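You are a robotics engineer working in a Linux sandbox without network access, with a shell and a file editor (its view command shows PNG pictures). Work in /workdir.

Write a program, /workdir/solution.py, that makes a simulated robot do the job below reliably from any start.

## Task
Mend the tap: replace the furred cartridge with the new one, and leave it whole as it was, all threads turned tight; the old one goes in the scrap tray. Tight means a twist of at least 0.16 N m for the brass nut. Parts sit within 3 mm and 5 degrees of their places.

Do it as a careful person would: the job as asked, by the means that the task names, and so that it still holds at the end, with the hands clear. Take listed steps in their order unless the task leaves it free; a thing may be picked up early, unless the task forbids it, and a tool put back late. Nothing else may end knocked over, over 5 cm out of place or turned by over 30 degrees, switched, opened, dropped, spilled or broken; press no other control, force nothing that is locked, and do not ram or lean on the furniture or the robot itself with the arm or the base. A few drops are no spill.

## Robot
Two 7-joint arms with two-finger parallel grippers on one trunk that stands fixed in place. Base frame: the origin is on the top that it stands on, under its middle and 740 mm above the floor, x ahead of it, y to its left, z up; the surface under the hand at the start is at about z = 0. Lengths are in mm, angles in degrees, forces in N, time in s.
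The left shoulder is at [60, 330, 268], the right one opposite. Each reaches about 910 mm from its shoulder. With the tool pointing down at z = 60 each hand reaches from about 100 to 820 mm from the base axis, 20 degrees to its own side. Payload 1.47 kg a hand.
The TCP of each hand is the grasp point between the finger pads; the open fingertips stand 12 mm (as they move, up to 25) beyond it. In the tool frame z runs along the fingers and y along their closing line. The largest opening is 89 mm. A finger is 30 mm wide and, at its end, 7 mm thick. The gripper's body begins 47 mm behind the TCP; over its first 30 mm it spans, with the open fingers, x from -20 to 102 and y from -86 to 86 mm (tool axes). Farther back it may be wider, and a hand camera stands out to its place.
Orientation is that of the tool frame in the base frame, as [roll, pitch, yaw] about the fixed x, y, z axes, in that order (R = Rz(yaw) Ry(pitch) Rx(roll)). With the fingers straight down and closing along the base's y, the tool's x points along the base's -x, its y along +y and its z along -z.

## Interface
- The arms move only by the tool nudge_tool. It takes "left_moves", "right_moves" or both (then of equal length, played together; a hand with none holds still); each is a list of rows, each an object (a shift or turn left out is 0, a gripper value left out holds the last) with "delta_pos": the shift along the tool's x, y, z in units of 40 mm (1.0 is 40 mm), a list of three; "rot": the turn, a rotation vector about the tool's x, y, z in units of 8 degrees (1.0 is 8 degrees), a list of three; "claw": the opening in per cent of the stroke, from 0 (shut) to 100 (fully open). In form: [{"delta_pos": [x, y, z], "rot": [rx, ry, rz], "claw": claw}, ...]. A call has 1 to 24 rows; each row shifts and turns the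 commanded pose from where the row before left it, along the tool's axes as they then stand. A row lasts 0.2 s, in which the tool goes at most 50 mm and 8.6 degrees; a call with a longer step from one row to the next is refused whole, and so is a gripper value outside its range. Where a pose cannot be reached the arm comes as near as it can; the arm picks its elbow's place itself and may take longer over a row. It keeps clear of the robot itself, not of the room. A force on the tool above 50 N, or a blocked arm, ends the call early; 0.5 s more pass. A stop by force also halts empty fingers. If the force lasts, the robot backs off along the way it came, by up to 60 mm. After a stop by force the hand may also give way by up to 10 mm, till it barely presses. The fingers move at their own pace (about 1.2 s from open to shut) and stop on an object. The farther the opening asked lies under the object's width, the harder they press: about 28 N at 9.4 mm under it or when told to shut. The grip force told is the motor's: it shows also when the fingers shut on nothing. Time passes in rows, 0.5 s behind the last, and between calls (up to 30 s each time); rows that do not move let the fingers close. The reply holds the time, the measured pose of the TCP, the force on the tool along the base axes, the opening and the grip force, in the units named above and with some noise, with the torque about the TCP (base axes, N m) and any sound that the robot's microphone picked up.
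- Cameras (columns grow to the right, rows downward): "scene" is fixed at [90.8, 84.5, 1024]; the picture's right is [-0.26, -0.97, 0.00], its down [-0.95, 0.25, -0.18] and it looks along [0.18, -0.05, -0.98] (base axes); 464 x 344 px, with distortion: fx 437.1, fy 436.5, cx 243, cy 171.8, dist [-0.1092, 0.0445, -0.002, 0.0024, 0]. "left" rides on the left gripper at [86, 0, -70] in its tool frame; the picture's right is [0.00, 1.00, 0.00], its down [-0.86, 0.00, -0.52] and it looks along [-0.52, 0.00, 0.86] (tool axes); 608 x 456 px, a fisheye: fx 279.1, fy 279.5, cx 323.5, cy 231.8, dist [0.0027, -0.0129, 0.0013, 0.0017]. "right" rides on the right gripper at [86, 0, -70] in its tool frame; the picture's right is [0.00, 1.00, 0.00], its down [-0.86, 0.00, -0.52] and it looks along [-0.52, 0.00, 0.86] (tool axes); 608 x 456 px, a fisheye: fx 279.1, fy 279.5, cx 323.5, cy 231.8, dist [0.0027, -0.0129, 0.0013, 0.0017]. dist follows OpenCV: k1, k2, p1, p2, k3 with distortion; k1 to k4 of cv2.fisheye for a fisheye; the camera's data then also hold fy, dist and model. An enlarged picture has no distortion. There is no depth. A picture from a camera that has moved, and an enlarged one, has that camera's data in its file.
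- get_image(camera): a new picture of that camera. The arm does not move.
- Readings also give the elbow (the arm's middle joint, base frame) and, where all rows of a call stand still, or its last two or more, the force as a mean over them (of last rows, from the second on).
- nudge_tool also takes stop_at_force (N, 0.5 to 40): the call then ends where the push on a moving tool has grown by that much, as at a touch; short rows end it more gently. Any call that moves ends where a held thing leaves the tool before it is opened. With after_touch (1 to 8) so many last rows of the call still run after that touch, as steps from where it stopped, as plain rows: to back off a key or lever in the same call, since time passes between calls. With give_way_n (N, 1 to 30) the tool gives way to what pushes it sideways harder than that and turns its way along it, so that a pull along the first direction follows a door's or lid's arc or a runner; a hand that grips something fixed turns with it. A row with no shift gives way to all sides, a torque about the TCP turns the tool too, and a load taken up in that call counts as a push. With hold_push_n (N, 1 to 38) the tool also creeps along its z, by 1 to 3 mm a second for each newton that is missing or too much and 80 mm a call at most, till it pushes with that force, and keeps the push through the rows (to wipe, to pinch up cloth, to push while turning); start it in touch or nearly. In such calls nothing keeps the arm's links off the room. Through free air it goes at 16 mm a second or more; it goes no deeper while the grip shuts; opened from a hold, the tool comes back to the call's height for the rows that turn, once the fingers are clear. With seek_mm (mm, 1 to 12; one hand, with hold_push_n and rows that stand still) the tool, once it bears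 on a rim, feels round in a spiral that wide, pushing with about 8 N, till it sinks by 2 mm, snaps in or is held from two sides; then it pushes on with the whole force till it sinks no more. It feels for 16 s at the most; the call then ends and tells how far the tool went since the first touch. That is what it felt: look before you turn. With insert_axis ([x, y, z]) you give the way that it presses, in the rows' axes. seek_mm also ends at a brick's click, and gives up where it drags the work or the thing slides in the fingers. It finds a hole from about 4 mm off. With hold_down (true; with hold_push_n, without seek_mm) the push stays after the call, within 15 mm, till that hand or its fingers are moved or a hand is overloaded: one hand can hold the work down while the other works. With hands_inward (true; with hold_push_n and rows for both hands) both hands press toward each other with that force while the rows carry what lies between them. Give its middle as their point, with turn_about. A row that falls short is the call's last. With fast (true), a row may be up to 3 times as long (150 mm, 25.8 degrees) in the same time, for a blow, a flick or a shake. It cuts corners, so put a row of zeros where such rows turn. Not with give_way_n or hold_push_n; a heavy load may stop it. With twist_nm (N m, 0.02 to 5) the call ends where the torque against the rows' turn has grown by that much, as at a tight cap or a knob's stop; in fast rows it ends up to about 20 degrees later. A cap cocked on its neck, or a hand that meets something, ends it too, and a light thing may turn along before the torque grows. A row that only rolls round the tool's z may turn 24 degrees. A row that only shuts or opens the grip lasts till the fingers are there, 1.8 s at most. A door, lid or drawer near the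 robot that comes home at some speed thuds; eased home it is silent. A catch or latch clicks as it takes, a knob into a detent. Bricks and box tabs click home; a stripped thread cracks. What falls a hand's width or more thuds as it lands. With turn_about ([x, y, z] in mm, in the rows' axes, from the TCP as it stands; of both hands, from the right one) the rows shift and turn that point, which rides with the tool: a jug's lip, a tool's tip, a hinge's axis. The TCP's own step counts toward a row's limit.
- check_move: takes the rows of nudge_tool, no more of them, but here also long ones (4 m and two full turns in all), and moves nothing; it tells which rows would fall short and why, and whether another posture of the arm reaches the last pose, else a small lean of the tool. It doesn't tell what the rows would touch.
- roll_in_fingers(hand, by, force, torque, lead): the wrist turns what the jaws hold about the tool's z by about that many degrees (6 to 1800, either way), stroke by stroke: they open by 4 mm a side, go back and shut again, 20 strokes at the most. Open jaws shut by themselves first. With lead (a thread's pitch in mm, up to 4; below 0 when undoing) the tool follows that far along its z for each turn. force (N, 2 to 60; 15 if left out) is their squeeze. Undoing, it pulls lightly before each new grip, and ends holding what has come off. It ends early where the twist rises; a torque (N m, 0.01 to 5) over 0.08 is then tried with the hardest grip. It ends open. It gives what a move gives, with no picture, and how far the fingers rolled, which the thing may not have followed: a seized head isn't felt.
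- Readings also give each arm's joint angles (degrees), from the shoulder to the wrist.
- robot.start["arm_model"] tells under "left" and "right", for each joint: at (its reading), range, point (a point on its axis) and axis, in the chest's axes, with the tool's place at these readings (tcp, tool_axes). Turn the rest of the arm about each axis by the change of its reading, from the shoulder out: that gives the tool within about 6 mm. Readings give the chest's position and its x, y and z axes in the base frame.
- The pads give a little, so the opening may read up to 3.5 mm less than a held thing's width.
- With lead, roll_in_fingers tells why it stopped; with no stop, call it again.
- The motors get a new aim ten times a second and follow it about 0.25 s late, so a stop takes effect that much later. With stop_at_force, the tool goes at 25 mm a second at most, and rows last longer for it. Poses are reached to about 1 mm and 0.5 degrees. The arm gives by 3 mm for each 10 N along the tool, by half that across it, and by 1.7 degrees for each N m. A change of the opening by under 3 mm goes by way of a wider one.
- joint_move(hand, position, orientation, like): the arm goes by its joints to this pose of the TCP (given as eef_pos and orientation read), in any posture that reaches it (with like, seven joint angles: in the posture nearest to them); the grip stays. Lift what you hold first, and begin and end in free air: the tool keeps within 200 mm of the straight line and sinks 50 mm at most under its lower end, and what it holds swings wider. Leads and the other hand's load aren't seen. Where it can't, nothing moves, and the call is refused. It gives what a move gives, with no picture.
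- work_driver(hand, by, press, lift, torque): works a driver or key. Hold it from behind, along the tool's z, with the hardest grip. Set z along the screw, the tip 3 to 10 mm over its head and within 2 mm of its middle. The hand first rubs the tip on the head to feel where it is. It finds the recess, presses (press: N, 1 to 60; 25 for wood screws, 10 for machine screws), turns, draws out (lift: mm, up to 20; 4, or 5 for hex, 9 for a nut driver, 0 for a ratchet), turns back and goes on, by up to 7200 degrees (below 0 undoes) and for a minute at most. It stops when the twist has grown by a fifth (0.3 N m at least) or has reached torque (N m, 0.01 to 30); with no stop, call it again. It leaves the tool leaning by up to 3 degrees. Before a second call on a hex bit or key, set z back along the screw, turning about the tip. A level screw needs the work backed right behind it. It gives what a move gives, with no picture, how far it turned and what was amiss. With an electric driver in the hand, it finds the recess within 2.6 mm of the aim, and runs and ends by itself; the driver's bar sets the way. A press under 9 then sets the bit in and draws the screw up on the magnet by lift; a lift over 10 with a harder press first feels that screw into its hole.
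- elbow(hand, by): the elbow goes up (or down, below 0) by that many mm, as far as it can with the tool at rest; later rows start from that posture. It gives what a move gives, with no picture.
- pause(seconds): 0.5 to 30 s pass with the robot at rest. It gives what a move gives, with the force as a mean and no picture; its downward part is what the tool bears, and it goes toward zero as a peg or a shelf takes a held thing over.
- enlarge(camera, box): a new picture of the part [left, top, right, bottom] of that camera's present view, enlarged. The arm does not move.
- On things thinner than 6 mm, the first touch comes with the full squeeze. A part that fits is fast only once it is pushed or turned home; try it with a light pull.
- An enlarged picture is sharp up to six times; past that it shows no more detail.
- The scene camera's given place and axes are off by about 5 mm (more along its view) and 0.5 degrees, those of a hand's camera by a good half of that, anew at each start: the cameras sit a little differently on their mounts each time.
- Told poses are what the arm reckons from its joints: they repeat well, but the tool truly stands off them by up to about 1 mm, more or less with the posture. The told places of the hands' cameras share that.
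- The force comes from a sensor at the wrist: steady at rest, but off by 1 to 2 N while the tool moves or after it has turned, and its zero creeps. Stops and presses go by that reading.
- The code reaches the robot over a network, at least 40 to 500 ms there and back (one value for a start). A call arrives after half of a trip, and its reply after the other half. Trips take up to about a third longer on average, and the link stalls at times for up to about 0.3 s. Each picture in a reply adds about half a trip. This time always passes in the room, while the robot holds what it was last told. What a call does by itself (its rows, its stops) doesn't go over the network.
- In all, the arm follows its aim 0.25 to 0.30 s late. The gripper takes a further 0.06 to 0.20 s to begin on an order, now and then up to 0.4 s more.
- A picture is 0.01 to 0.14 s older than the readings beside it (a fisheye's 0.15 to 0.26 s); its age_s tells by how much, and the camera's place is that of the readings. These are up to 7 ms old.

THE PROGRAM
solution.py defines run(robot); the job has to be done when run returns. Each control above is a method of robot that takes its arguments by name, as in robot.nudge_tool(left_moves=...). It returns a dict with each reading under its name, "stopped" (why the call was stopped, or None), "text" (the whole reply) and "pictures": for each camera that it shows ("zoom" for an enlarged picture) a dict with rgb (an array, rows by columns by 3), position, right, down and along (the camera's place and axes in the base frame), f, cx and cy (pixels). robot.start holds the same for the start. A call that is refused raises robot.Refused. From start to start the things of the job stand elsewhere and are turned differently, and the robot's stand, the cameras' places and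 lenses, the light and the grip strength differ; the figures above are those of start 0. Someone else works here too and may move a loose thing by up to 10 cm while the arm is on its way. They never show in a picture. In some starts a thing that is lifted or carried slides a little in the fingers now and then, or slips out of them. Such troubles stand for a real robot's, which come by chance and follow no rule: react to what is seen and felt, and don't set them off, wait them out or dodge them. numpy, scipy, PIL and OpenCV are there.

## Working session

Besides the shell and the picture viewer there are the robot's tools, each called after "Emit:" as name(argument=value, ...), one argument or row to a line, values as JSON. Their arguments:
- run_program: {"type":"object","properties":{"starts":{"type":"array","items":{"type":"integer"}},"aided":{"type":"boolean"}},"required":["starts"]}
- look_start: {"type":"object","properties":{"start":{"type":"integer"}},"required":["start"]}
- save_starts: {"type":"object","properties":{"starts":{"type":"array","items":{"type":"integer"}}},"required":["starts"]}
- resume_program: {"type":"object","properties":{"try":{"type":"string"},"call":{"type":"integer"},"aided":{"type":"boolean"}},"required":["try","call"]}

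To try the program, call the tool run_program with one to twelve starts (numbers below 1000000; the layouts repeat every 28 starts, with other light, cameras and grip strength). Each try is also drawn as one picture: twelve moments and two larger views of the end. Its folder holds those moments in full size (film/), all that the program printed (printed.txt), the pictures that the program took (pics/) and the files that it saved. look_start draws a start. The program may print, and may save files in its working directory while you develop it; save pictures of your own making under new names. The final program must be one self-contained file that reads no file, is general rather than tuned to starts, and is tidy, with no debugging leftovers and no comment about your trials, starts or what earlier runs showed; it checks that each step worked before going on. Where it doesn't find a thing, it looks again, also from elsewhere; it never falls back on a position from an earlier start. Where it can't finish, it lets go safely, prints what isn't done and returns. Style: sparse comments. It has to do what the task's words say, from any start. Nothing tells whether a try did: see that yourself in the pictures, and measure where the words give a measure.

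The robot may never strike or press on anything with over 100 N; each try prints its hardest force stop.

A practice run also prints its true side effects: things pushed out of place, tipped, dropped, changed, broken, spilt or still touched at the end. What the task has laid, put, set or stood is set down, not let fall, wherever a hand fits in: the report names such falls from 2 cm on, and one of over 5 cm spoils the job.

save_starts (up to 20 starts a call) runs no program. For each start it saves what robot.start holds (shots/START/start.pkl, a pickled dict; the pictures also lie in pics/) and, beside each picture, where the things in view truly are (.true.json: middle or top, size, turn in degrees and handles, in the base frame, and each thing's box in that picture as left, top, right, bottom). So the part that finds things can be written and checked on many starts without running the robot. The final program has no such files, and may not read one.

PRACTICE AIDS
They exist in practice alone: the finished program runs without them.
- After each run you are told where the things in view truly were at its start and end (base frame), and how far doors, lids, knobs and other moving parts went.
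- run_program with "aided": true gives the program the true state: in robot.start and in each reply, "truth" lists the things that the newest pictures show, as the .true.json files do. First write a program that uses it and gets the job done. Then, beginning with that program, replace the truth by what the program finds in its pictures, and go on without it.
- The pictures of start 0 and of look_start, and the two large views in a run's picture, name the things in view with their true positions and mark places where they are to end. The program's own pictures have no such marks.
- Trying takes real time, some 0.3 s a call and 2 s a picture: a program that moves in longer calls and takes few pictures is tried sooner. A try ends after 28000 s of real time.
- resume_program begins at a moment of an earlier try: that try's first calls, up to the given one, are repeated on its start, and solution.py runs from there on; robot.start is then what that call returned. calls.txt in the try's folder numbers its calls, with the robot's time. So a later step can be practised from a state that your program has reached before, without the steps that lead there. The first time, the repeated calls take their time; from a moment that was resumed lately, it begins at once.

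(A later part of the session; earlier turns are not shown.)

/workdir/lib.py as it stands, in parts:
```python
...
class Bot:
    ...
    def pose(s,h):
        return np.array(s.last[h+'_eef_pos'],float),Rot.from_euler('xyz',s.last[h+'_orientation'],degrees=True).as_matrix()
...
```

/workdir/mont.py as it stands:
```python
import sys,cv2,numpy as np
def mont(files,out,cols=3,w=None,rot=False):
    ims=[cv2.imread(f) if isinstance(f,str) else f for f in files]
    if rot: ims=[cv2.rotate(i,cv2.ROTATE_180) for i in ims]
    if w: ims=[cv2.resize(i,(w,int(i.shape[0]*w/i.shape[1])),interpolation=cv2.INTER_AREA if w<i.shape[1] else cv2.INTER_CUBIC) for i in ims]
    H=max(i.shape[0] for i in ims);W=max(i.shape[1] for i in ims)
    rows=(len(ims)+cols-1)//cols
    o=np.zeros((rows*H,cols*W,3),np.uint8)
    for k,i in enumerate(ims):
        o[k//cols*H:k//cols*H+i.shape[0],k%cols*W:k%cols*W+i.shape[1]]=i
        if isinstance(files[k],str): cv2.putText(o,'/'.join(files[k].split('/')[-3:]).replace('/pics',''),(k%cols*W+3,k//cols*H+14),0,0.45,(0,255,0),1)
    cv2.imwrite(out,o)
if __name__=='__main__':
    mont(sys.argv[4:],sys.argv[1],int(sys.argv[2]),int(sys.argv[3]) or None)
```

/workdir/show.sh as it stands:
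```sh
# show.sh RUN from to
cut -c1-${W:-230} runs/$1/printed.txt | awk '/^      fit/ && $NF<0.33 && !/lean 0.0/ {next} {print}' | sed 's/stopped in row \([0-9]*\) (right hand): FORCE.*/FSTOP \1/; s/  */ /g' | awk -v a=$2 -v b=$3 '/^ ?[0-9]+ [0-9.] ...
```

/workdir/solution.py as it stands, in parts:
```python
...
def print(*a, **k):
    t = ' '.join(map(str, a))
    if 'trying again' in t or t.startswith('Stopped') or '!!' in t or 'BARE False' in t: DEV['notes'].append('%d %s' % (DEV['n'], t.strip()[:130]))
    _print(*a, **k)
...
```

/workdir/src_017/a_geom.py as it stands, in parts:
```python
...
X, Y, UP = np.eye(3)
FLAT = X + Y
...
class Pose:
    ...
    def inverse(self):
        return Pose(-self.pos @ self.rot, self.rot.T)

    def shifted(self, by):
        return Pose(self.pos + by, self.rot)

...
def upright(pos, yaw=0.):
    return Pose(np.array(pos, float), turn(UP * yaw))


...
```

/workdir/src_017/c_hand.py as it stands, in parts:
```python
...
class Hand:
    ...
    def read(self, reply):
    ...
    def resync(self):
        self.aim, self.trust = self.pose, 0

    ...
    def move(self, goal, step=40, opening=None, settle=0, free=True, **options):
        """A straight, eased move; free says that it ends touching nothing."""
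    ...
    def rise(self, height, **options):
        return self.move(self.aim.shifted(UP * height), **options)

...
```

```bash
cd /workdir && ls runs/018_start12 runs/018_start7/pics | tr '\n' ' '; cat start0/pics/000_scene.true.json 2>/dev/null | head -c 3000; ls start0/pics
```

```text
runs/018_start12: calls.txt film film.png fit_008.jpg fit_010.jpg fit_012.jpg fit_014.jpg fit_016.jpg fit_018.jpg fit_020.jpg fit_023.jpg fit_025.jpg fit_038.jpg fit_042.jpg fit_047.jpg fit_058.jpg fit_065.jpg fit_077.jpg fit_084.jpg fit_096.jpg fit_103.jpg fit_143.jpg fit_149.jpg fit_160.jpg fit_165.jpg fit_171.jpg fit_178.jpg fit_179.jpg fit_185.jpg fit_189.jpg fit_199.jpg fit_203.jpg fit_204.jpg fit_205.jpg fit_209.jpg fit_219.jpg fit_224.jpg fit_232.jpg fit_243.jpg fit_250.jpg fit_251.jpg fit_302.jpg fit_306.jpg fit_313.jpg fit_314.jpg fit_320.jpg fit_324.jpg fit_331.jpg fit_332.jpg fit_338.jpg fit_342.jpg fit_349.jpg fit_350.jpg fit_357.jpg fit_358.jpg fit_365.jpg fit_366.jpg fit_378.jpg fit_386.jpg fit_393.jpg fit_394.jpg fit_401.jpg fit_402.jpg fit_409.jpg fit_410.jpg fit_422.jpg fit_430.jpg fit_437.jpg fit_438.jpg fit_445.jpg fit_446.jpg fit_453.jpg fit_454.jpg fit_466.jpg fit_474.jpg fit_481.jpg fit_482.jpg fit_489.jpg fit_490.jpg fit_497.jpg fit_498.jpg fit_510.jpg fit_518.jpg fit_525.jpg fit_526.jpg fit_533.jpg fit_534.jpg fit_541.jpg fit_542.jpg fit_554.jpg pics printed.txt solution.py  runs/018_start7/pics: 000_left.json 000_left.png 000_right.json 000_right.png 000_scene.json 000_scene.png 004_right.json 004_right.png 006_right.json 006_right.png 009_right.json 009_right.png 010_zoom.json 010_zoom.png 012_zoom.json 012_zoom.png 015_zoom.json 015_zoom.png 018_zoom.json 018_zoom.png 021_zoom.json 021_zoom.png 024_zoom.json 024_zoom.png 026_zoom.json 026_zoom.png 029_right.json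 029_right.png 030_zoom.json 030_zoom.png 032_zoom.json 032_zoom.png 044_right.json 044_right.png 047_zoom.json 047_zoom.png 056_zoom.json 056_zoom.png 068_right.json 068_right.png 072_zoom.json 072_zoom.png 081_zoom.json 081_zoom.png 092_right.json 092_right.png 096_zoom.json 096_zoom.png 104_zoom.json 104_zoom.png 148_right.json 148_right.png 151_zoom.json 151_zoom.png 158_zoom.json 158_zoom.png 168_right.json 168_right.png 170_zoom.json 170_zoom.png 176_zoom.json 176_zoom.png 178_right.json 178_right.png 183_zoom.json 183_zoom.png 190_zoom.json 190_zoom.png 192_zoom.json 192_zoom.png 198_zoom.json 198_zoom.png 203_zoom.json 203_zoom.png 211_zoom.json 211_zoom.png 212_zoom.json 212_zoom.png 253_zoom.json 253_zoom.png 257_zoom.json 257_zoom.png 264_zoom.json 264_zoom.png 266_zoom.json 266_zoom.png 272_zoom.json 272_zoom.png 276_zoom.json 276_zoom.png 286_zoom.json 286_zoom.png 289_right.json 289_right.png 290_zoom.json 290_zoom.png 291_zoom.json 291_zoom.png 292_zoom.json 292_zoom.png 293_zoom.json 293_zoom.png 296_right.json 296_right.png 297_zoom.json 297_zoom.png 298_zoom.json 298_zoom.png 299_zoom.json 299_zoom.png 300_zoom.json 300_zoom.png 302_right.json 302_right.png 303_zoom.json 303_zoom.png 304_zoom.json 304_zoom.png 305_zoom.json 305_zoom.png 306_zoom.json 306_zoom.png 308_right.json 308_right.png 309_zoom.json 309_zoom.png 310_zoom.json 310_zoom.png 311_zoom.json 311_zoom.png 312_zoom.json 312_zoom.png 314_right.json 314_right.png 315_zoom.json 315_zoom.png 316_zoom.json 316_zoom.png 317_zoom.json 317_zoom.png 318_zoom.json 318_zoom.png 321_right.json 321_right.png 322_zoom.json 322_zoom.png 323_zoom.json 323_zoom.png 324_zoom.json 324_zoom.png 325_zoom.json 325_zoom.png 327_right.json 327_right.png 328_zoom.json 328_zoom.png 329_zoom.json 329_zoom.png 330_zoom.json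 330_zoom.png 331_zoom.json 331_zoom.png 000_left.json
000_left.png
000_right.json
000_right.png
000_scene.json
000_scene.png
```

```bash
cd /workdir && python3 mont.py v/a.png 3 608 runs/018_start7/pics/289_right.png runs/018_start7/pics/296_right.png runs/018_start7/pics/302_right.png runs/018_start7/pics/308_right.png runs/018_start7/pics/314_right.png runs/018_start7/pics/321_right.png; python3 mont.py v/b.png 4 420 runs/018_start12/fit_025.jpg runs/018_start12/fit_038.jpg runs/018_start12/fit_042.jpg runs/018_start12/fit_047.jpg runs/018_start12/fit_342.jpg runs/018_start12/fit_349.jpg runs/018_start12/fit_350.jpg runs/018_start12/fit_386.jpg; sh show.sh 018_start12 24 60
```

```text
 24 46.5 r [368.1 90.9 252.8] e [ 0.37 -0.24 -0.2 ] yaw 86.8 lean 0.1 F [-3.8 -0.2 -0.1] M [ 0.04 -0.59 0. ] w 47.6 J7 -35 
 fit n=25 pos [367.68 90.5 190.47] lean 0.2 yaw 86.8 match 0.80
 SEEN cap [367.68 90.52 197.47] true [367.0, 92.0, 198.0] yaw -93.0 tilt 0 @46
 26 48.0 r [368.1 90.9 252.8] e [ 0.42 0.4 -0.15] yaw 86.8 lean 0.1 F [-3.9 -0.1 -0.5] M [ 0.01 -0.59 0. ] w 47.6 J7 -35 
 27 49.3 r [367.5 90.2 238.5] e [-0.18 -0.3 0.03] yaw 86.8 lean 0.4 F [-3.6 -0.1 -0.3] M [ 0.01 -0.55 0.01] w 47.6 J7 -35 
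 28 51.2 r [367.6 90.6 217.6] e [-0.08 0.1 -0.67] yaw 86.8 lean 0.4 F [0.1 0.1 0. ] M [-0.02 0.02 0. ] w 47.6 J7 -35 
 29 52.7 r [367.2 90.6 217.5] e [-0.46 0.07 -0.6 ] yaw 86.9 lean 0.2 F [-2.8 0.6 0.7] M [-0.05 0.02 0.01] w 24.1 J7 -36 
 30 54.8 r [368.2 89.7 232.1] e [ 0.54 -0.83 0.07] yaw 86.8 lean 0.1 F [ 0. -0.5 -0.8] M [0.07 0.01 0. ] w 24.1 J7 -35 heard: pop
 31 56.4 r [368.1 90.2 252.4] e [ 0.44 -0.33 0.37] yaw 86.8 lean 0.0 F [ 0.4 -0.3 -0.6] M [ 0.04 0.07 -0.01] w 24.1 J7 -35 
## park cap cpu 5
 33 60.4 r [ 299.4 -144.1 252.3] e [-0.12 -0.2 0.27] yaw 86.8 lean 0.0 F [ 0.2 -0.1 -0.5] M [0.01 0.03 0. ] w 0.0 J7 -34 heard: thud | stopped in row 11 (right hand): the held thing left the tool; the commanded pose is now t
cap: it slipped out of the fingers; trying again
## let_go cpu 6
 34 62.0 r [ 299.4 -144.1 252.2] e [ 0. 0. -0.1] yaw 86.8 lean 0.0 F [ 0.2 -0.1 -0.5] M [ 0.01 0.03 -0.01] w 59.5 J7 -34 
 35 63.0 r [ 299.4 -144.1 252.2] e [ 0. 0. -0.1] yaw 86.8 lean 0.0 F [ 0.1 -0.2 -0.8] M [0.03 0.03 0. ] w 59.5 J7 -34 
## take cap cpu 6
 37 65.4 r [ 300. -144.3 132.8] e [ 0.03 -0.1 -0.2 ] yaw 75.0 lean 0.0 F [-0.2 -0.1 -0.5] M [ 0.02 -0.04 0. ] w 47.6 J7 -25 
 SEEN cap None true [275.0, -114.0, 15.0] yaw -175.0 tilt 180 @65
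## search cap cpu 6
 39 67.9 r [ 300.2 -144.4 245. ] e [ 0.21 -0.15 0. ] yaw 75.0 lean 0.0 F [-0.1 0.2 -0.5] M [-0.03 -0.03 0. ] w 47.6 J7 -24 
 40 71.6 r [ 355.2 -144.7 400. ] e [ 0.23 -0.5 0. ] yaw 165.0 lean 20.1 F [ 4.5 0.5 -0.4] M [-0.07 0.65 0.08] w 88.8 J7 -117 
 fit n=42 pos [ 274.54 -114.6 10.18] lean 1.8 yaw 86.8 match 0.60
 44 78.4 r [ 276. -114.9 248.4] e [ 1.46 -0.3 3.4 ] yaw -25.6 lean 0.9 F [-1.4 -0.3 -0.5] M [ 0.05 -0.22 0. ] w 88.8 J7 67 
 45 79.7 r [ 275.1 -113.9 244.9] e [ 0.56 0.7 -0.1 ] yaw -30.2 lean 0.1 F [-1.3 -0.4 -0.7] M [ 0.07 -0.2 0. ] w 88.8 J7 72 
 46 82.0 r [ 274.3 -114.5 132.5] e [-0.24 0.1 -0.5 ] yaw -30.2 lean 0.2 F [-0.8 -0.1 -1. ] M [ 0.01 -0.12 0.01] w 48.0 J7 72 
 fit n=47 pos [ 275.52 -114.51 9.39] lean 0.4 yaw 86.7 match 0.61
 SEEN cap [ 275.5 -114.55 16.39] true [275.0, -114.0, 15.0] yaw -175.0 tilt 180 @82
 48 83.4 r [ 275.4 -115.1 132.6] e [-0.12 -0.59 -0.28] yaw -30.2 lean 0.2 F [-1. 0. -0.6] M [ 0. -0.15 0. ] w 48.0 J7 71 
 49 85.4 r [ 275.4 -114.9 57.7] e [-0.12 -0.39 0.31] yaw -30.2 lean 0.2 F [-1.1 -0.3 -0.7] M [ 0.04 -0.16 0. ] w 48.0 J7 72 
 50 87.3 r [ 275.4 -114.7 37. ] e [-0.12 -0.19 -0.19] yaw -30.2 lean 0.2 F [0.2 0.1 0.3] M [-0.02 0.02 0. ] w 48.0 J7 73 
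 51 88.8 r [ 275.4 -114.7 37. ] e [-0.09 -0.14 -0.14] yaw -29.8 lean 0.2 F [0. 0.1 0.3] M [-0.01 -0.01 0. ] w 23.7 J7 73 
 52 91.9 r [ 275.8 -114.1 252.9] e [0.31 0.46 0.29] yaw -29.8 lean 0.2 F [-0.3 0. 0. ] M [ 0. -0.05 0. ] w 23.7 J7 71 
## park cap cpu 7
 54 97.3 r [ 300.2 -144.1 253.1] e [-0.02 -0.08 0.49] yaw 87.3 lean 0.5 F [1.5 0.5 0.3] M [-0.07 0.22 0. ] w 23.7 J7 -37 
 BARE True (array([ 300., -144., 8.]), 24)
 56 98.9 r [ 300.3 -144.1 253. ] e [ 0.08 -0.08 0.39] yaw 87.3 lean 0.2 F [ 1.6 -0.2 0. ] M [0.03 0.23 0. ] w 23.7 J7 -38 
 57 101.4 r [ 300.3 -144.1 95.6] e [ 0.08 -0.08 -0.01] yaw 87.3 lean 0.2 F [0.9 0. 0.3] M [0. 0.14 0. ] w 23.7 J7 -38 
 fit n=58 pos [ 300.95 -145.54 67.32] lean 1.5 yaw 87.1 match 0.55
 fit n=58 pos [ 301.12 -143.87 68.54] lean 5.9 yaw 87.1 match 0.37
 fit n=58 pos [ 300.93 -146.03 66.99] lean 0.5 yaw 87.1 match 0.48
 fit n=58 pos [ 300.95 -145.31 67.27] lean 14.9 yaw 86.8 match 0.35
 fit n=58 pos [ 301.2 -139.85 79.03] lean 37.0 yaw 87.1 match 0.37
 HELD cap True [-1.81 -0.32 27.96] [0.18 1.25 0.2 ] true [300.0, -144.0, 74.0] yaw -58.0 tilt 180 @101
 59 104.1 r [ 300.5 -141.4 50.1] e [0.15 0.2 0.19] yaw 87.0 lean 1.4 F [0.9 0. 0.3] M [-0.01 0.13 -0.01] w 23.7 J7 -39 
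 60 106.7 r [ 300.7 -141.5 37.3] e [ 0.35 0.1 15.39] yaw 87.0 lean 1.4 F [ 0.1 -0.1 0.5] M [0. 0.05 0. ] w 23.7 J7 -40 FSTOP 10
```

View /workdir/v/a.png

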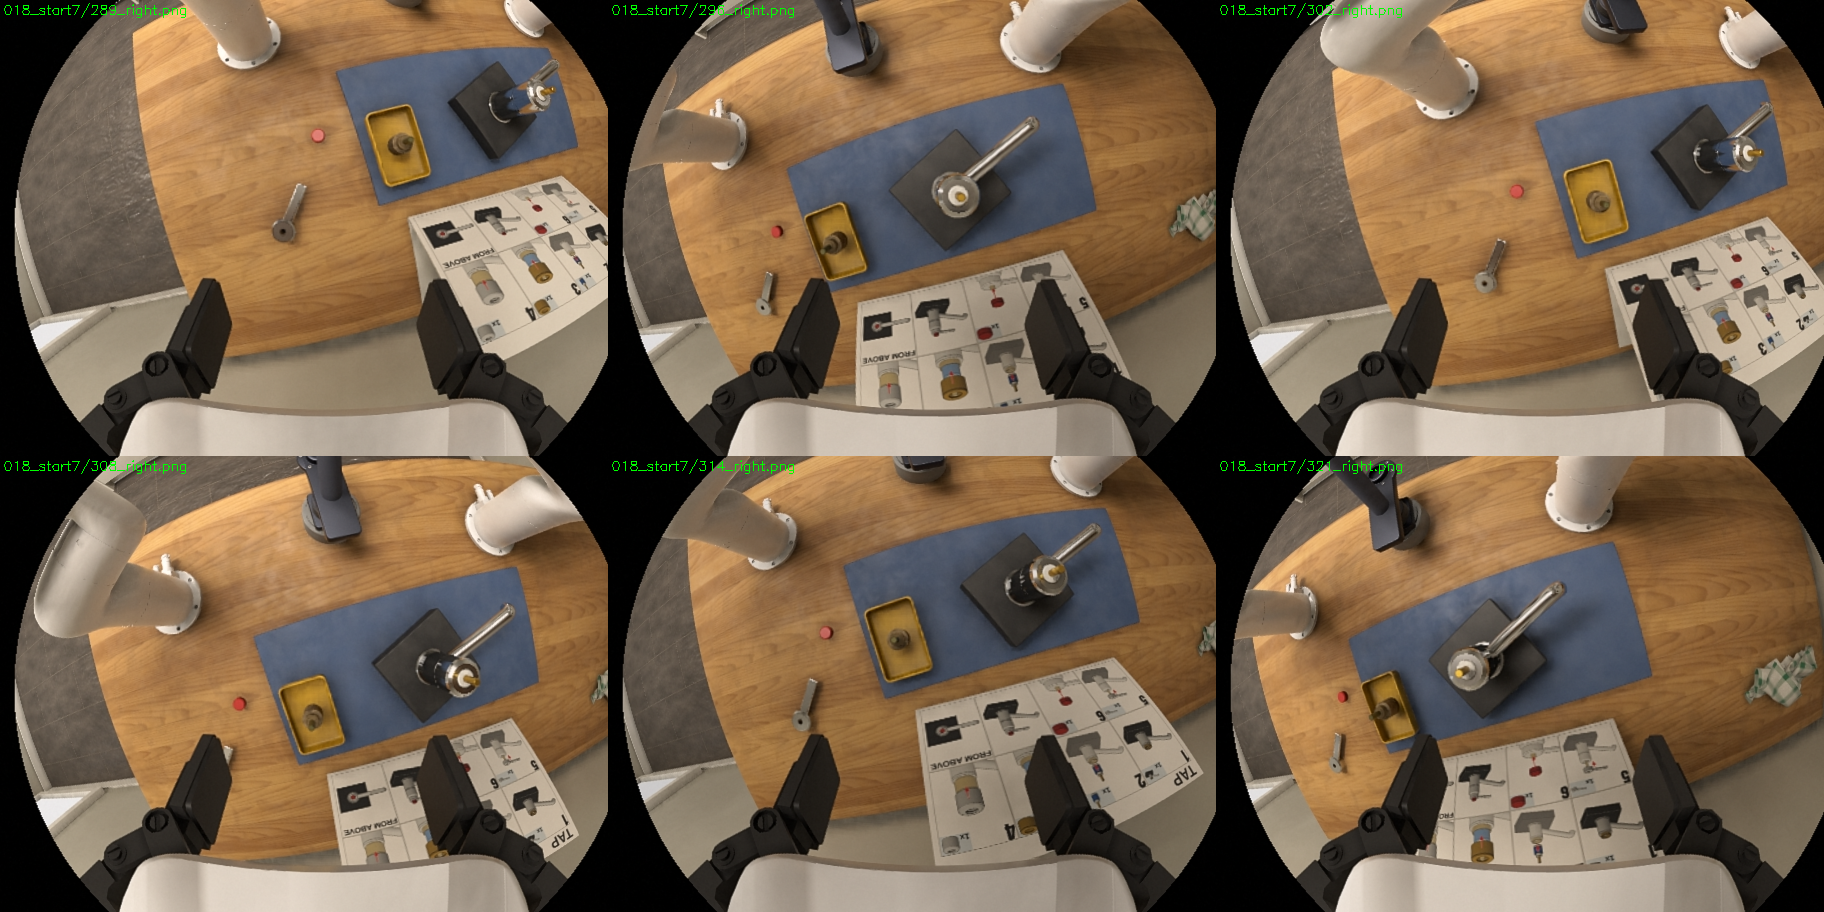

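View /workdir/v/b.png

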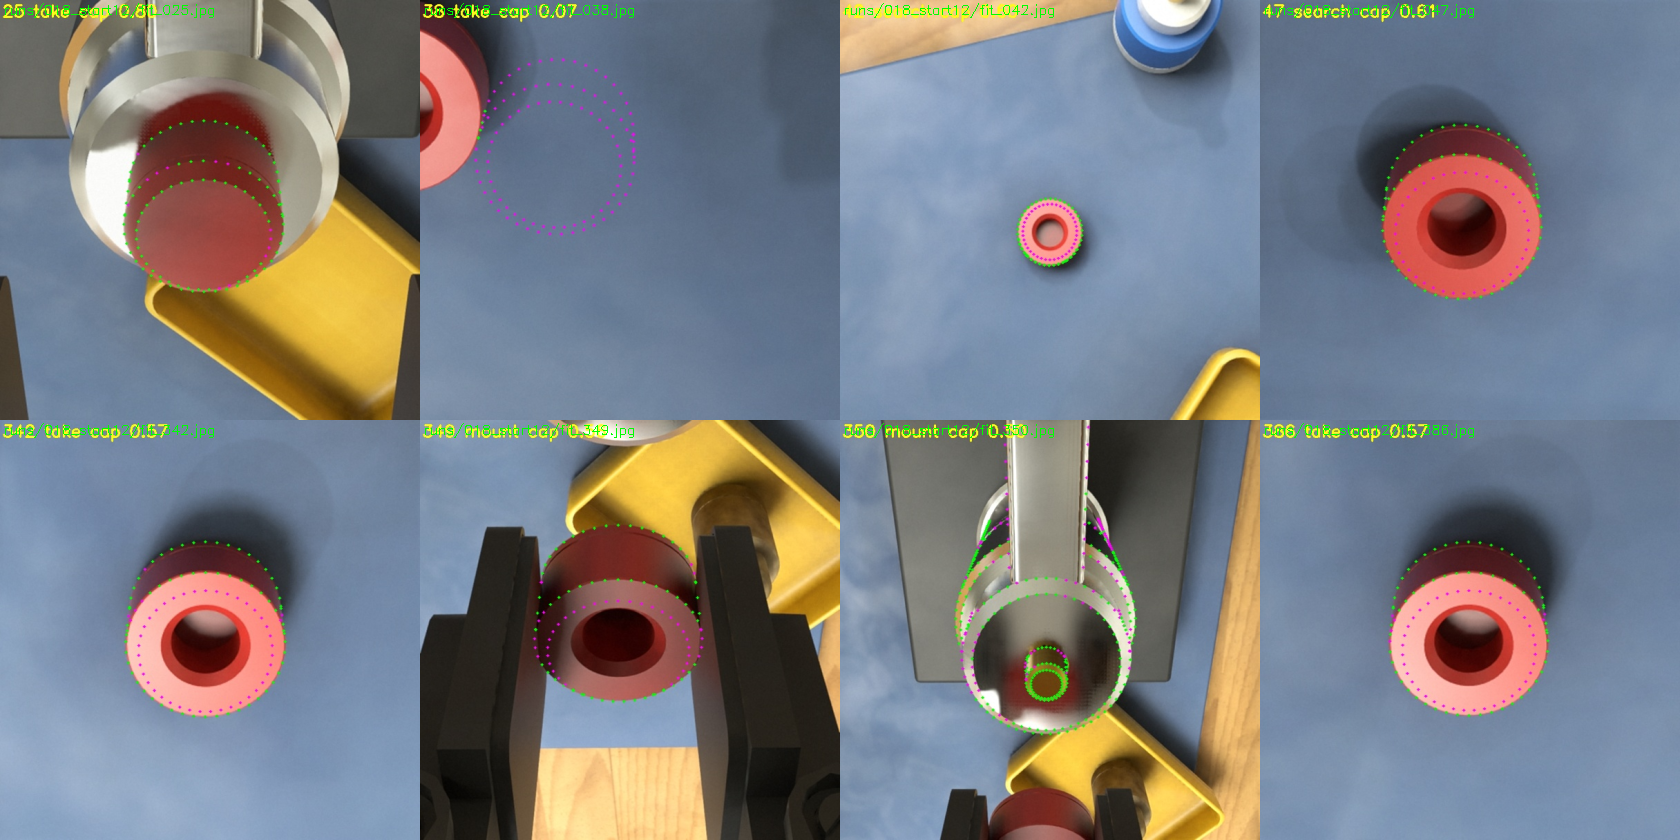

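```bash
cd /workdir && for r in 018_start1 018_start3 018_start4 018_start7 018_start8 018_start9 018_start10 018_start11 018_start13 018_start28 017_start0 017_start1 017_start2 017_start6; do echo "=== $r"; sh show.sh $r 0 999 | grep -B3 "LOWER" | grep -v "^--" | awk '{a[NR]=$0} /LOWER/ { if (a[NR-1] !~ /FSTOP/) {print a[NR-3]; print a[NR-2]; print a[NR-1]; print} }' | cut -c1-260 | head -24; done
```

```text
=== 018_start1
197 345.6 r [265.6 130.5 186.9] e [-0.31 -0.42 -0.7 ] yaw 75.3 lean 0.2 F [ 0.1 0.1 -0.5] M [-0.02 0.02 0.01] w 34.3 J7 -1 
198 347.5 r [264.9 131.1 180.4] e [-1.01 0.18 18.8 ] yaw 75.3 lean 0.2 F [-0.4 -0.3 -0.6] M [0.06 0. 0. ] w 34.3 J7 0 FSTOP 6
199 355.4 r [264. 130.1 165.3] e [ -0.9 -1. -15.1] yaw 75.5 lean 1.2 F [-0.3 -0.3 0.8] M [-0.02 0.02 0. ] w 34.3 J7 0 the right tool went since the first touch: [-0.9, -1.1, 0.1] | stopped in row 2 (right hand): it sank an
 LOWER new cartridge True [-1.91 -0.82 -0.3 ]
216 385.6 r [264.8 130.5 180.6] e [-0.92 0.51 -0.85] yaw 75.3 lean 0.2 F [ 0. 0.2 -1. ] M [-0.03 0. 0.01] w 46.8 J7 -1 
217 387.4 r [264.2 130.7 172.7] e [-1.52 0.71 12.85] yaw 75.4 lean 0.2 F [ 0.3 1.1 -2.6] M [0.03 0.05 0.01] w 46.8 J7 0 FSTOP 6
218 404.6 r [264.5 126.7 171.4] e [ 0.3 -4. -1.3] yaw 71.2 lean 0.6 F [1.5 2.1 6.5] M [-0.12 0.01 -0.01] w 46.8 J7 2 the right tool went since the first touch: [0.2, -4.1, -1.4]
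 LOWER nut False [-1.22 -3.29 7.55]
=== 018_start3
=== 018_start4
=== 018_start7
=== 018_start8
270 455.1 r [336.4 197.9 231.1] e [ 0.27 -0.11 0.09] yaw 92.5 lean 0.3 F [-0.3 -0.2 -0.8] M [ 0.03 -0.06 0. ] w 44.0 J7 -22 
271 457.1 r [336.7 198. 223.1] e [ 0.57 -0.01 30.29] yaw 92.5 lean 0.3 F [ 0.1 -0.3 -0.9] M [-0.03 0.01 0. ] w 44.0 J7 -22 FSTOP 7
272 465.1 r [336.3 194.9 196.8] e [ -0.4 -3.1 -26.3] yaw 92.6 lean 1.2 F [0. 0.3 0.6] M [0.01 0.04 0. ] w 44.0 J7 -22 the right tool went since the first touch: [-0.2, -3.0, -0.3] | stopped in row 2 (right hand): it sank and b
 LOWER lever True [ 0.17 -3.11 -0.01]
308 519.4 r [335.8 196.9 232.5] e [-0.4 0.15 -1.05] yaw 92.4 lean 0.3 F [-0.1 0.6 -0.3] M [-0.09 -0.01 0. ] w 24.0 J7 -21 
309 522.2 r [336.4 197. 227.1] e [ 0.2 0.25 11.55] yaw 92.4 lean 0.3 F [-0.5 -0.5 0.5] M [ 0.03 -0.07 0. ] w 24.0 J7 -21 FSTOP 11
310 526.1 r [336.7 196.5 221.7] e [ 0.3 -0.5 -5.4] yaw 92.6 lean 0.3 F [-0.3 -0.5 0.7] M [0.11 0. 0. ] w 24.0 J7 -22 the right tool went since the first touch: [0.1, -0.9, -5.4] | stopped in row 2 (right hand): it sank and be
 LOWER cap True [ 0.5 -0.25 2.15]
329 552.5 r [337.3 195.9 233.1] e [ 0.87 0.08 -0.02] yaw 92.0 lean 0.6 F [-0.2 0.4 -0.2] M [-0.06 -0.03 0. ] w 24.0 J7 -21 
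330 555.5 r [336.9 196.4 226.6] e [ 0.47 0.58 11.48] yaw 92.0 lean 0.6 F [-0.2 -0.4 0.5] M [ 0.02 -0.01 0. ] w 24.0 J7 -21 FSTOP 12
331 559.3 r [336.6 195.7 220.3] e [-0.3 -0.7 -6.3] yaw 92.0 lean 0.9 F [-0.1 -1. 1.3] M [-0.01 0.01 0. ] w 24.0 J7 -21 the right tool went since the first touch: [-0.3, -0.8, -6.3] | stopped in row 2 (right hand): it sank an
 LOWER cap True [ 0.17 -0.12 1.18]
=== 018_start9
=== 018_start10
280 556.9 r [377.3 139.9 231.1] e [-0.65 0.2 -0.3 ] yaw 85.8 lean 0.8 F [0.2 0.3 0.1] M [-0.04 0.03 -0.01] w 23.8 J7 -19 
281 560.1 r [377.7 139.4 223.9] e [-0.25 -0.3 10.5 ] yaw 85.8 lean 0.9 F [ 0.2 -0.5 0.2] M [ 0.07 -0.02 0. ] w 23.8 J7 -19 FSTOP 12
282 565.0 r [378.8 139.8 216.4] e [ 1.1 0.4 -7.5] yaw 85.5 lean 0.6 F [ 1.7 -0.9 -0.4] M [ 0.02 0.08 -0.01] w 23.8 J7 -19 the right tool went since the first touch: [0.3, -0.2, -1.0] | heard: snap | stopped in row 2 (right hand
 LOWER cap True [ 0.85 0.1 -1. ]
=== 018_start11
178 299.0 r [270.6 46. 181.8] e [ 0.99 -0.1 0.04] yaw 103.7 lean 0.4 F [-0.5 -0.1 -1.1] M [ 0.02 -0.07 0. ] w 46.8 J7 -38 
179 300.9 r [269.9 46.1 173.4] e [ 0.29 0. 13.24] yaw 103.7 lean 0.4 F [ 0. -0.1 -1.7] M [-0.01 0.02 0. ] w 46.8 J7 -38 FSTOP 7
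180 318.4 r [271. 42.3 166.2] e [ 1.1 -3.8 -7.2] yaw 103.7 lean 0.3 F [ 5.5 -1.2 4.6] M [-0.14 0.09 -0.04] w 46.8 J7 -40 the right tool went since the first touch: [1.9, -3.3, -1.5]
 LOWER nut True [ 1.39 -3.8 2.04]
336 604.8 r [271.3 44. 207.5] e [-0.11 -0.08 0.27] yaw 103.7 lean 0.2 F [-0.4 0. 0.1] M [ 0. -0.06 0. ] w 54.0 J7 -45 
337 606.7 r [271.4 44.1 201. ] e [-0.01 0.02 38.77] yaw 103.7 lean 0.2 F [-0.1 -0.3 0.1] M [-0.02 0.03 -0.01] w 54.0 J7 -45 FSTOP 7
338 626.3 r [273.3 38.3 164.6] e [ 1.9 -5.8 -36.4] yaw 101.3 lean 0.1 F [-4. -0.2 8.6] M [-0.02 0.17 0.07] w 54.0 J7 -43 the right tool went since the first touch: [1.6, -5.2, -0.7]
 LOWER shroud True [ 1.89 -5.78 -1.63]
392 717.0 r [274.2 38.9 232.7] e [ 0.88 -0.77 -0.48] yaw 103.8 lean 0.4 F [ 0. 0.1 -0.3] M [-0.02 0.02 0. ] w 24.0 J7 -47 
393 719.7 r [273.9 39.6 225.8] e [ 0.58 -0.07 10.62] yaw 103.8 lean 0.5 F [ 0.1 -0.6 0.8] M [0.03 0.07 0. ] w 24.0 J7 -47 FSTOP 11
394 722.6 r [272.8 38.3 218.2] e [-1.1 -1.3 -7.6] yaw 103.8 lean 0.4 F [0.5 0.4 0.4] M [-0.01 0.04 -0.01] w 24.0 J7 -47 the right tool went since the first touch: [-1.1, -1.3, -7.4] | heard: snap | stopped in row 2 (right hand)
 LOWER cap True [-0.52 -1.37 -0.98]
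=== 018_start13
245 477.7 r [302.4 69.7 231.6] e [ 0.44 -0.28 0.39] yaw 92.9 lean 0.2 F [ 0.5 0.3 -0.6] M [-0.06 0.08 0. ] w 44.1 J7 -34 
246 479.8 r [301.8 70. 223. ] e [-0.16 0.02 29.99] yaw 92.9 lean 0.1 F [-0.4 -0.4 -0.8] M [ 0.02 -0.03 0. ] w 44.1 J7 -33 FSTOP 7
247 491.1 r [299.5 67.8 197. ] e [ -2.3 -2.2 -26. ] yaw 92.2 lean 1.1 F [ 0.5 -0.2 0.3] M [ 0.02 -0.06 0. ] w 44.1 J7 -32 the right tool went since the first touch: [-2.2, -2.4, -0.1] | stopped in row 2 (right hand): it sank
 LOWER lever True [-2.46 -2.18 -0.01]
264 519.3 r [301.4 67.3 233.2] e [ 0.18 -0.29 0.35] yaw 92.6 lean 0.4 F [ 0.5 -0.2 0. ] M [ 0.02 0.07 -0.01] w 24.1 J7 -34 
265 522.3 r [301.5 67.6 225.6] e [ 0.28 0.01 10.75] yaw 92.6 lean 0.3 F [-0.7 -0.2 0.7] M [-0.02 -0.06 0. ] w 24.1 J7 -34 FSTOP 12
266 525.0 r [301.1 67.1 218.8] e [-0.4 -0.5 -6.8] yaw 92.6 lean 0.1 F [-0.6 -0.4 0.3] M [ 0. -0.01 0.01] w 24.1 J7 -34 the right tool went since the first touch: [-0.8, -1.1, -7.3] | heard: snap | stopped in row 2 (right han
 LOWER cap True [-0.12 -0.49 -0.05]
=== 018_start28
=== 017_start0
=== 017_start1
=== 017_start2
160 276.5 r [340.8 41.8 187.1] e [ 0.06 -0.92 -0.02] yaw 117.5 lean 0.4 F [-0.1 0. -0.1] M [ 0.01 -0.01 0. ] w 34.7 J7 -63 
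161 278.4 r [341.2 42.1 179.4] e [ 0.46 -0.62 18.28] yaw 117.5 lean 0.4 F [-0.2 0.4 -0.7] M [-0.07 -0.01 0. ] w 34.7 J7 -62 FSTOP 7
162 296.5 r [338.3 38.7 164.2] e [ -2.9 -3.4 -15.2] yaw 120.5 lean 0.5 F [-0.8 -0.6 9.6] M [-0.04 0.1 -0.01] w 34.7 J7 -65 the right tool went since the first touch: [-2.7, -3.7, -0.1]
 LOWER new cartridge True [-2.44 -4.02 -0.92]
283 526.1 r [339.1 40.9 233.5] e [-0.44 0.37 -0.31] yaw 117.6 lean 0.4 F [ 0.1 -0.1 0.2] M [ 0.01 0.02 -0.02] w 24.0 J7 -65 
284 529.2 r [339.4 40.4 226.7] e [-0.14 -0.13 10.89] yaw 117.6 lean 0.4 F [ 0. -0.3 0.6] M [ 0. -0.01 0.01] w 24.0 J7 -65 FSTOP 12
285 533.6 r [340.1 39.4 220.5] e [ 0.7 -1. -6.2] yaw 117.4 lean 0.6 F [-1. -0.6 1.9] M [ 0. -0.03 0.01] w 24.0 J7 -65 the right tool went since the first touch: [0.5, -1.2, -6.0] | stopped in row 2 (right hand): it sank an
 LOWER cap True [ 0.56 -1.13 0.69]
=== 017_start6
```

```bash
cd /workdir && python3 stat1.py 018; python3 stat1.py 017
```

```text
start1 [-0.62 -1.16  2.45  0.04  0.03  0.03] [26
  held-seen cap(-0.5,-1.2,0.1) lev(0.1,-0.8,-0.1) shr(-0.5,-1.0,0.1) nut(-1.3,-1.4,0.6) fur(0.1,-0.5,0.3) new(-0.5,-1.6,-0.7) new(7.3,-1.5,9.2) new(-0.1,-1.1,0.3) nut(0.2,-0.6,-0.0)
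  after-tap new(-0.7,-0.0|-0.5)
start3 [ 0.21 -3.18  0.86 -0.18  0.12  0.01] [30
  held-seen cap(-1.0,0.3,0.2) lev(-0.8,0.2,-0.2) shr(-1.0,0.4,-0.0) nut(0.6,-0.1,-0.1) fur(-0.6,0.9,0.4) new(-0.7,1.2,0.2) nut(-0.6,0.5,-0.3) shr(0.0,0.2,-0.2) lev(-0.6,0.9,-0.3)
  after-tap new(0.6,-0.1|-0.3) nut(0.2,0.3|-0.5) shr(0.4,-0.1|-0.1) lev(0.4,0.2|-0.2)
start4 [-1.42 -0.19  4.86  0.27 -0.12 -0.03] [35
  held-seen cap(0.2,-1.0,0.6) lev(0.3,-0.6,-0.2) shr(0.6,0.2,-0.0) nut(-0.1,-0.5,0.1) fur(-0.0,-0.5,0.2) new(-0.2,-0.8,-0.1) new(7.1,-0.6,10.1) new(0.3,-0.4,0.5) nut(0.2,-0.4,0.3)
  after-tap new(-0.8,-0.3|-0.2)
start5 [-0.4  -0.81  3.53  0.09 -0.14 -0.25] [38
  held-seen cap(0.6,-1.0,-0.3) lev(0.5,-0.8,-0.0) shr(0.2,-0.3,-0.8) nut(0.2,0.3,7.7) fur(1.3,0.2,-0.1) new(0.9,-0.6,0.5) nut(0.7,0.1,0.3) shr(0.5,-0.4,-0.0) lev(3.1,-0.7,-0.7) cap(0.6,-0.2,0.3)
  after-tap new(-0.7,0.2|-0.3) nut(-0.0,-0.6|-0.1) shr(0.1,0.0|0.4) lev(-1.2,-0.2|-0.4) cap(-0.3,0.1|0.9)
start7 [ 0.04 -1.41 -3.13 -0.07 -0.16 -0.09] [30
  held-seen cap(-0.9,0.1,0.6) lev(-0.3,0.6,0.1) shr(-1.1,0.4,0.2) nut(-0.0,0.1,0.7) fur(-0.6,0.4,0.4) new(-1.0,0.4,0.7) nut(-1.1,0.5,0.3) shr(-0.6,0.7,0.1)
  after-tap new(0.4,0.1|-0.1) nut(0.1,0.3|-0.6) shr(-0.1,0.6|-0.2)
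start8 [2.58 0.8  2.84 0.27 0.17 0.09] [336.72 1
  held-seen cap(-1.0,0.3,0.1) lev(-0.7,0.2,0.1) shr(-0.5,-0.3,-0.2) nut(-0.8,0.3,-0.3) fur(-0.5,0.2,0.3) new(-0.5,1.2,0.1) nut(-0.3,0.5,-0.1) shr(-0.4,0.3,-0.4) lev(-0.7,0.4,-0.0) lev(-0.5,0.6,-0.2) cap(-1.0,0.3,0.8)
  after-tap new(-0.1,-0.2|-0.3) nut(0.1,0.1|-0.6) shr(0.6,0.2|-0.2) lev(-2.0,-0.1|-0.3) lev(0.3,0.0|-0.0) cap(-0.2,0.4|-1.1)
start9 [ 0.61 -1.05  2.99  0.11 -0.06 -0.05] [31
  held-seen cap(-0.6,-0.2,0.4) lev(-0.3,0.4,-0.1) shr(-1.1,0.7,-0.2) nut(-1.1,-0.5,5.3) fur(-0.5,-0.1,0.0) new(-0.7,0.4,0.6) nut(-0.3,0.5,3.5)
  after-tap new(0.2,0.2|0.1)
start10 [ 0.32 -1.07 -2.5   0.05 -0.25 -0.13] [37
  held-seen cap(-0.1,-0.6,0.4) lev(0.6,-0.1,0.0) shr(0.6,-0.4,0.9) nut(1.2,0.3,0.2) fur(0.5,-0.0,0.6) new(0.2,-0.5,1.2) nut(0.5,-0.3,1.0) shr(0.5,-0.3,0.2) lev(1.2,0.9,0.0) cap(0.9,-0.7,-1.4)
  after-tap new(-0.5,-0.2|-0.8) nut(-0.1,-0.1|-0.3) shr(-0.5,-0.8|0.2) lev(-0.2,0.1|-0.5) cap(-0.2,0.5|-0.5)
start11 [-2.65  0.67  1.68  0.04 -0.27 -0.09] [26
  held-seen cap(-0.4,-0.3,0.5) lev(0.4,0.6,0.1) shr(-0.4,0.5,0.1) nut(-1.4,-0.3,0.7) fur(-0.4,0.1,0.8) new(-0.2,-0.1,0.8) nut(-0.4,0.8,0.2) nut(-1.9,-0.3,0.2) shr(-0.4,-0.2,0.7) shr(0.3,-0.1,0.2) lev(-0.2,-0.2,0.3)
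  after-tap new(0.1,0.5|-0.5) nut(2.9,1.0|-0.5) nut(-0.0,-0.3|0.1) shr(-5.8,0.8|-0.5) shr(0.1,0.3|-0.1) lev(0.2,0.2|-0.9)
start12 [-0.01  0.39  1.81 -0.    0.18  0.1 ] [36
  held-seen cap(-1.8,-0.1,0.4) lev(-0.5,-0.5,-0.1) shr(-0.3,-0.4,0.0) nut(-2.6,-0.7,0.7) fur(-0.9,-1.3,0.7) new(-0.6,-0.5,0.4) nut(-1.2,-0.4,-0.4) nut(5.6,-0.9,10.2) nut(-0.4,-0.3,-0.3) shr(-0.3,-0.4,-0.1) lev(-0.1,-0.2,-0.4)
  after-tap new(-0.1,0.3|-0.3) nut(-0.0,0.2|-0.5) shr(0.3,0.4|-0.1) lev(0.1,0.8|-0.9) cap(-155.4,-94.0|0.3) cap(-156.7,-94.2|-0.3)
start13 [-1.25 -0.32  3.35  0.34  0.24  0.16] [30
  held-seen cap(-0.5,-0.5,0.1) lev(-0.2,-0.5,0.0) shr(-0.1,-0.0,-0.1) nut(-0.6,-0.4,-1.0) fur(-0.1,-0.1,-0.0) new(0.1,-0.3,0.3) nut(0.1,-0.7,-0.2) shr(-0.1,0.5,-0.1) lev(0.2,-0.2,0.1) cap(-0.2,0.6,0.1)
  after-tap new(0.2,0.6|-0.7) nut(-0.3,0.2|-0.6) shr(-0.3,0.5|-0.1) lev(-1.6,-1.1|-0.4) cap(-0.3,0.5|0.1)
start28 [-1.65  2.63 -1.7   0.05  0.29  0.17] [31
  held-seen cap(-0.4,0.6,-0.2) lev(0.2,0.3,0.2) shr(-1.1,-0.0,0.2) nut(0.7,0.8,-0.3) fur(-0.0,0.5,-0.2) new(-0.1,-0.1,0.2) nut(0.3,0.2,-0.5) shr(0.4,0.2,-0.2) lev(0.2,0.7,-0.1) cap(-0.5,0.6,-0.0)
  after-tap new(-0.6,-0.5|-0.4) nut(-0.0,0.1|-0.2) shr(0.5,-0.3|-0.7) lev(0.5,-0.3|-0.9) cap(-0.5,0.4|-0.6)
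start0 [ 1.65  1.72 -2.8   0.36 -0.06 -0.07] [31
  held-seen cap(-0.0,0.6,0.2) lev(0.4,0.5,0.1) shr(0.3,-0.0,0.2) nut(1.1,0.8,0.6) fur(-0.7,0.0,1.1) new(-0.3,-0.0,0.8) nut(0.7,-0.4,-0.2) shr(-0.0,-0.1,0.1) lev(0.5,0.3,0.1)
  after-tap new(-0.3,-0.8|-0.6) nut(-0.2,-0.4|0.1) shr(0.2,0.1|-0.1)
start1 [-0.49 -1.15  2.52  0.07  0.02  0.03] [26
  held-seen cap(-0.2,-1.3,-0.3) lev(-0.3,-0.5,0.1)
  after-tap 
start2 [-2.47 -0.51  2.91  0.11 -0.18 -0.06] [34
  held-seen cap(-0.8,-0.1,0.5) lev(-0.5,0.3,0.4) shr(0.1,0.5,0.3) nut(-0.6,-0.2,0.6) fur(-0.5,0.1,0.7) new(-0.6,0.0,1.0) new(-0.4,0.2,0.5) nut(-0.9,0.1,0.6) shr(-0.5,0.3,0.2) lev(0.2,-0.3,0.5) cap(-1.0,0.7,0.9)
  after-tap new(-1.9,-3.7|-0.2) new(0.1,0.1|-0.1) nut(0.1,-0.1|0.3) shr(0.2,0.2|-0.4) lev(0.5,0.3|-0.3) cap(-0.6,-0.5|-0.2)
start6 [-1.4   0.4  -2.44 -0.01  0.11  0.08] [34
  held-seen cap(0.1,0.3,0.4) lev(0.8,0.1,0.5) shr(0.4,0.3,0.5) nut(-0.7,0.4,0.2) fur(0.9,-0.4,0.4) new(0.5,-0.5,0.5) nut(0.6,1.0,0.6) shr(0.2,0.1,0.2) lev(0.9,0.2,0.5) cap(0.2,0.3,0.7)
  after-tap new(-0.8,-0.4|-0.8) nut(0.2,-0.1|-1.1) shr(-0.3,-0.6|-0.4) lev(-0.1,-0.3|-0.8) cap(0.1,0.5|0.0)
```

```bash
cd /workdir && cp -r src src_018 && sh show.sh 018_start8 262 276 | cut -c1-200; sh show.sh 018_start11 172 181 | cut -c1-200; cat > src/x_probe.py <<'EOF'
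import sys
np.set_printoptions(precision=2, suppress=True, linewidth=200)
class H(Hand):
    def __init__(self, robot, side):
        self.robot, self.side, self.loaded = robot, side, False
        self.read(robot.start); self.aim, self.trust = self.pose, 1
def run(robot):
    h = H(robot, 'right'); start = h.pose
    print('start', start.pos, start.yaw)
    def settle(goal):
        h.move(goal, step=5, settle=1)
        for _ in range(2):
            e = (h.pose.pos - goal.pos) * FLAT
            if np.linalg.norm(e) < .25: break
            h.aim = h.pose; h.move(goal, step=5, settle=1)
        return h.pose.pos - goal.pos
    for mode, opts in (('stop5', dict(stop_at_force=5)), ('stop12', dict(stop_at_force=12)), ('give', dict(stop_at_force=12, give_way_n=2))):
        for dx, dy in ((0,0),(-.8,0),(-1.6,0),(-2.4,0),(-3.2,0),(.8,0),(0,.8),(0,-.8),(0,1.6),(0,-1.6)):
            goal = start @ upright([dx, dy, 0])
            e = settle(goal); f0 = h.force
            stopped = h.move(goal.shifted(-UP * 16), step=1.5, free=False, **opts)
            d = start.inverse()(h.pose.pos)
            line = '%s off %.1f %.1f e %s -> %s stop %d F %s M %s' % (mode, dx, dy, e, d, stopped, start.rot.T @ h.force, start.rot.T @ h.moment)
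            if stopped and mode == 'stop5':
                h.rise(-2, step=1, free=False, settle=2)
                line += ' | press %s F %s M %s' % (start.inverse()(h.pose.pos), start.rot.T @ h.force, start.rot.T @ h.moment)
            print(line)
            h.resync()
            h.rise(start.pos[2] - h.aim.pos[2], step=3, stop_at_force=12)
        robot.get_image(camera='right')
EOF
cat src/a_geom.py src/b_vision.py src/c_hand.py src/x_probe.py > solution.py
```

```text
262 440.1 r [374.9 22.3 61.6] e [-0.13 -0.14 -0.38] yaw 57.1 lean 0.0 F [ 0. -0.4 0.2] M [0.06 0. 0. ] w 68.0 J7 -3 
263 442.1 r [375. 22.6 33.8] e [-0.03 0.16 0.02] yaw 57.2 lean 0.0 F [-0.1 0.4 0.3] M [-0.06 -0.02 -0.01] w 68.0 J7 -1 
264 444.2 r [375.1 22.7 34. ] e [0.08 0.22 0.22] yaw 56.8 lean 0.1 F [-0.2 0.3 0.2] M [-0.04 -0.03 -0.01] w 44.0 J7 -1 
265 447.2 r [374.5 22.3 251.1] e [-0.52 -0.18 0.08] yaw 56.8 lean 0.0 F [-0.1 0.2 -1.2] M [-0.03 -0.01 -0.01] w 44.0 J7 -8 
## mount lever cpu 19
266 449.6 r [289.4 170. 250.8] e [-0.35 0.3 -0.22] yaw 92.0 lean 0.4 F [-0.9 1.4 -1.3] M [-0.21 -0.13 -0.01] w 44.0 J7 -21 
 fit n=267 pos [289.45 169.65 224.26] lean 0.0 yaw 91.6 match 0.57
 fit n=267 pos [289.45 169.66 224.27] lean 0.0 yaw 91.6 match 0.57
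 HELD lever True [-0.99 0.53 26.01] [ 0.13 -0.04 0.34] true [289.0, 203.0, 235.0] yaw -89.0 tilt 0 @450
 fit n=268 pos [336.85 196.85 -0.35] lean 0.0 yaw 92.2 match 0.61
 TAP [336.85 196.85 -0. ] 92.2
269 453.5 r [336.1 197.7 250.7] e [-0.03 -0.31 -0.27] yaw 92.5 lean 0.4 F [-0.7 1.6 -1.4] M [-0.25 -0.09 0. ] w 44.0 J7 -22 
270 455.1 r [336.4 197.9 231.1] e [ 0.27 -0.11 0.09] yaw 92.5 lean 0.3 F [-0.3 -0.2 -0.8] M [ 0.03 -0.06 0. ] w 44.0 J7 -22 
271 457.1 r [336.7 198. 223.1] e [ 0.57 -0.01 30.29] yaw 92.5 lean 0.3 F [ 0.1 -0.3 -0.9] M [-0.03 0.01 0. ] w 44.0 J7 -22 FSTOP 7
272 465.1 r [336.3 194.9 196.8] e [ -0.4 -3.1 -26.3] yaw 92.6 lean 1.2 F [0. 0.3 0.6] M [0.01 0.04 0. ] w 44.0 J7 -22 the right tool went since the first touch: [-0.2, -3.0, -0.3] | stopped in row 2 (
 LOWER lever True [ 0.17 -3.11 -0.01]
273 466.3 r [336.3 194.9 196.7] e [ 0. 0. -0.1] yaw 92.6 lean 1.1 F [0.1 0.3 0.3] M [-0.04 0.02 0. ] w 60.5 J7 -22 
274 468.5 r [336.1 195.4 251.8] e [-0.2 0.5 -0.2] yaw 92.6 lean 1.2 F [ 0.2 0.3 -0.1] M [-0.04 0.02 -0.01] w 60.5 J7 -23 
 fit n=275 pos [336.83 194.81 170.92] lean 2.6 yaw 91.4 match 0.58
 SEEN lever [336.83 195.26 180.91] true [336.0, 229.0, 180.0] yaw -89.0 tilt 3 @468
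lever: it is not home; trying again
## let_go cpu 21
276 470.2 r [336.1 195.4 251.6] e [ 0. 0. -0.2] yaw 92.6 lean 1.2 F [ 0.1 0.1 -0.2] M [-0.01 0.01 -0.01] w 76.5 J7 -23 
172 286.9 r [264.2 -94.6 43.9] e [0.17 0.53 0.24] yaw 150.1 lean 0.2 F [-0.1 -0.1 0.6] M [ 0.01 -0.02 0. ] w 46.8 J7 -70 
173 289.9 r [264.1 -95.7 261.7] e [ 0.07 -0.57 0.11] yaw 150.1 lean 0.3 F [ 0.1 -0.2 -1.2] M [ 0.02 0.02 -0.01] w 46.8 J7 -71 
## mount nut cpu 13
174 292.7 r [275.9 21.3 262. ] e [-0.17 -0.15 0.41] yaw 104.2 lean 0.2 F [-1. -1.2 -1.4] M [ 0.17 -0.16 0.01] w 46.8 J7 -34 
 fit n=175 pos [276.51 21.03 225.37] lean 0.6 yaw 104.1 match 0.73
 HELD nut True [-0.51 0.02 36.76] [ 0.21 -0.15 0.09] true [276.0, 21.0, 243.0] yaw -41.0 tilt 0 @293
 fit n=176 pos [269.86 45.73 -0.45] lean 0.0 yaw 103.9 match 0.57
 TAP [269.86 45.73 -0. ] 103.9
177 295.0 r [269.8 46.4 261.8] e [0.19 0.3 0.11] yaw 103.7 lean 0.5 F [-0.6 -1.1 -1.1] M [ 0.16 -0.08 0. ] w 46.8 J7 -35 
178 299.0 r [270.6 46. 181.8] e [ 0.99 -0.1 0.04] yaw 103.7 lean 0.4 F [-0.5 -0.1 -1.1] M [ 0.02 -0.07 0. ] w 46.8 J7 -38 
179 300.9 r [269.9 46.1 173.4] e [ 0.29 0. 13.24] yaw 103.7 lean 0.4 F [ 0. -0.1 -1.7] M [-0.01 0.02 0. ] w 46.8 J7 -38 FSTOP 7
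180 318.4 r [271. 42.3 166.2] e [ 1.1 -3.8 -7.2] yaw 103.7 lean 0.3 F [ 5.5 -1.2 4.6] M [-0.14 0.09 -0.04] w 46.8 J7 -40 the right tool went since the first touch: [1.9, -3.3, -1.5]
 LOWER nut True [ 1.39 -3.8 2.04]
## tighten cpu 14
181 320.1 r [271. 42.3 166.2] e [0. 0. 0.] yaw 103.8 lean 0.3 F [-0.2 -0.1 0.2] M [ 0.02 -0.02 0. ] w 62.4 J7 -40 
```

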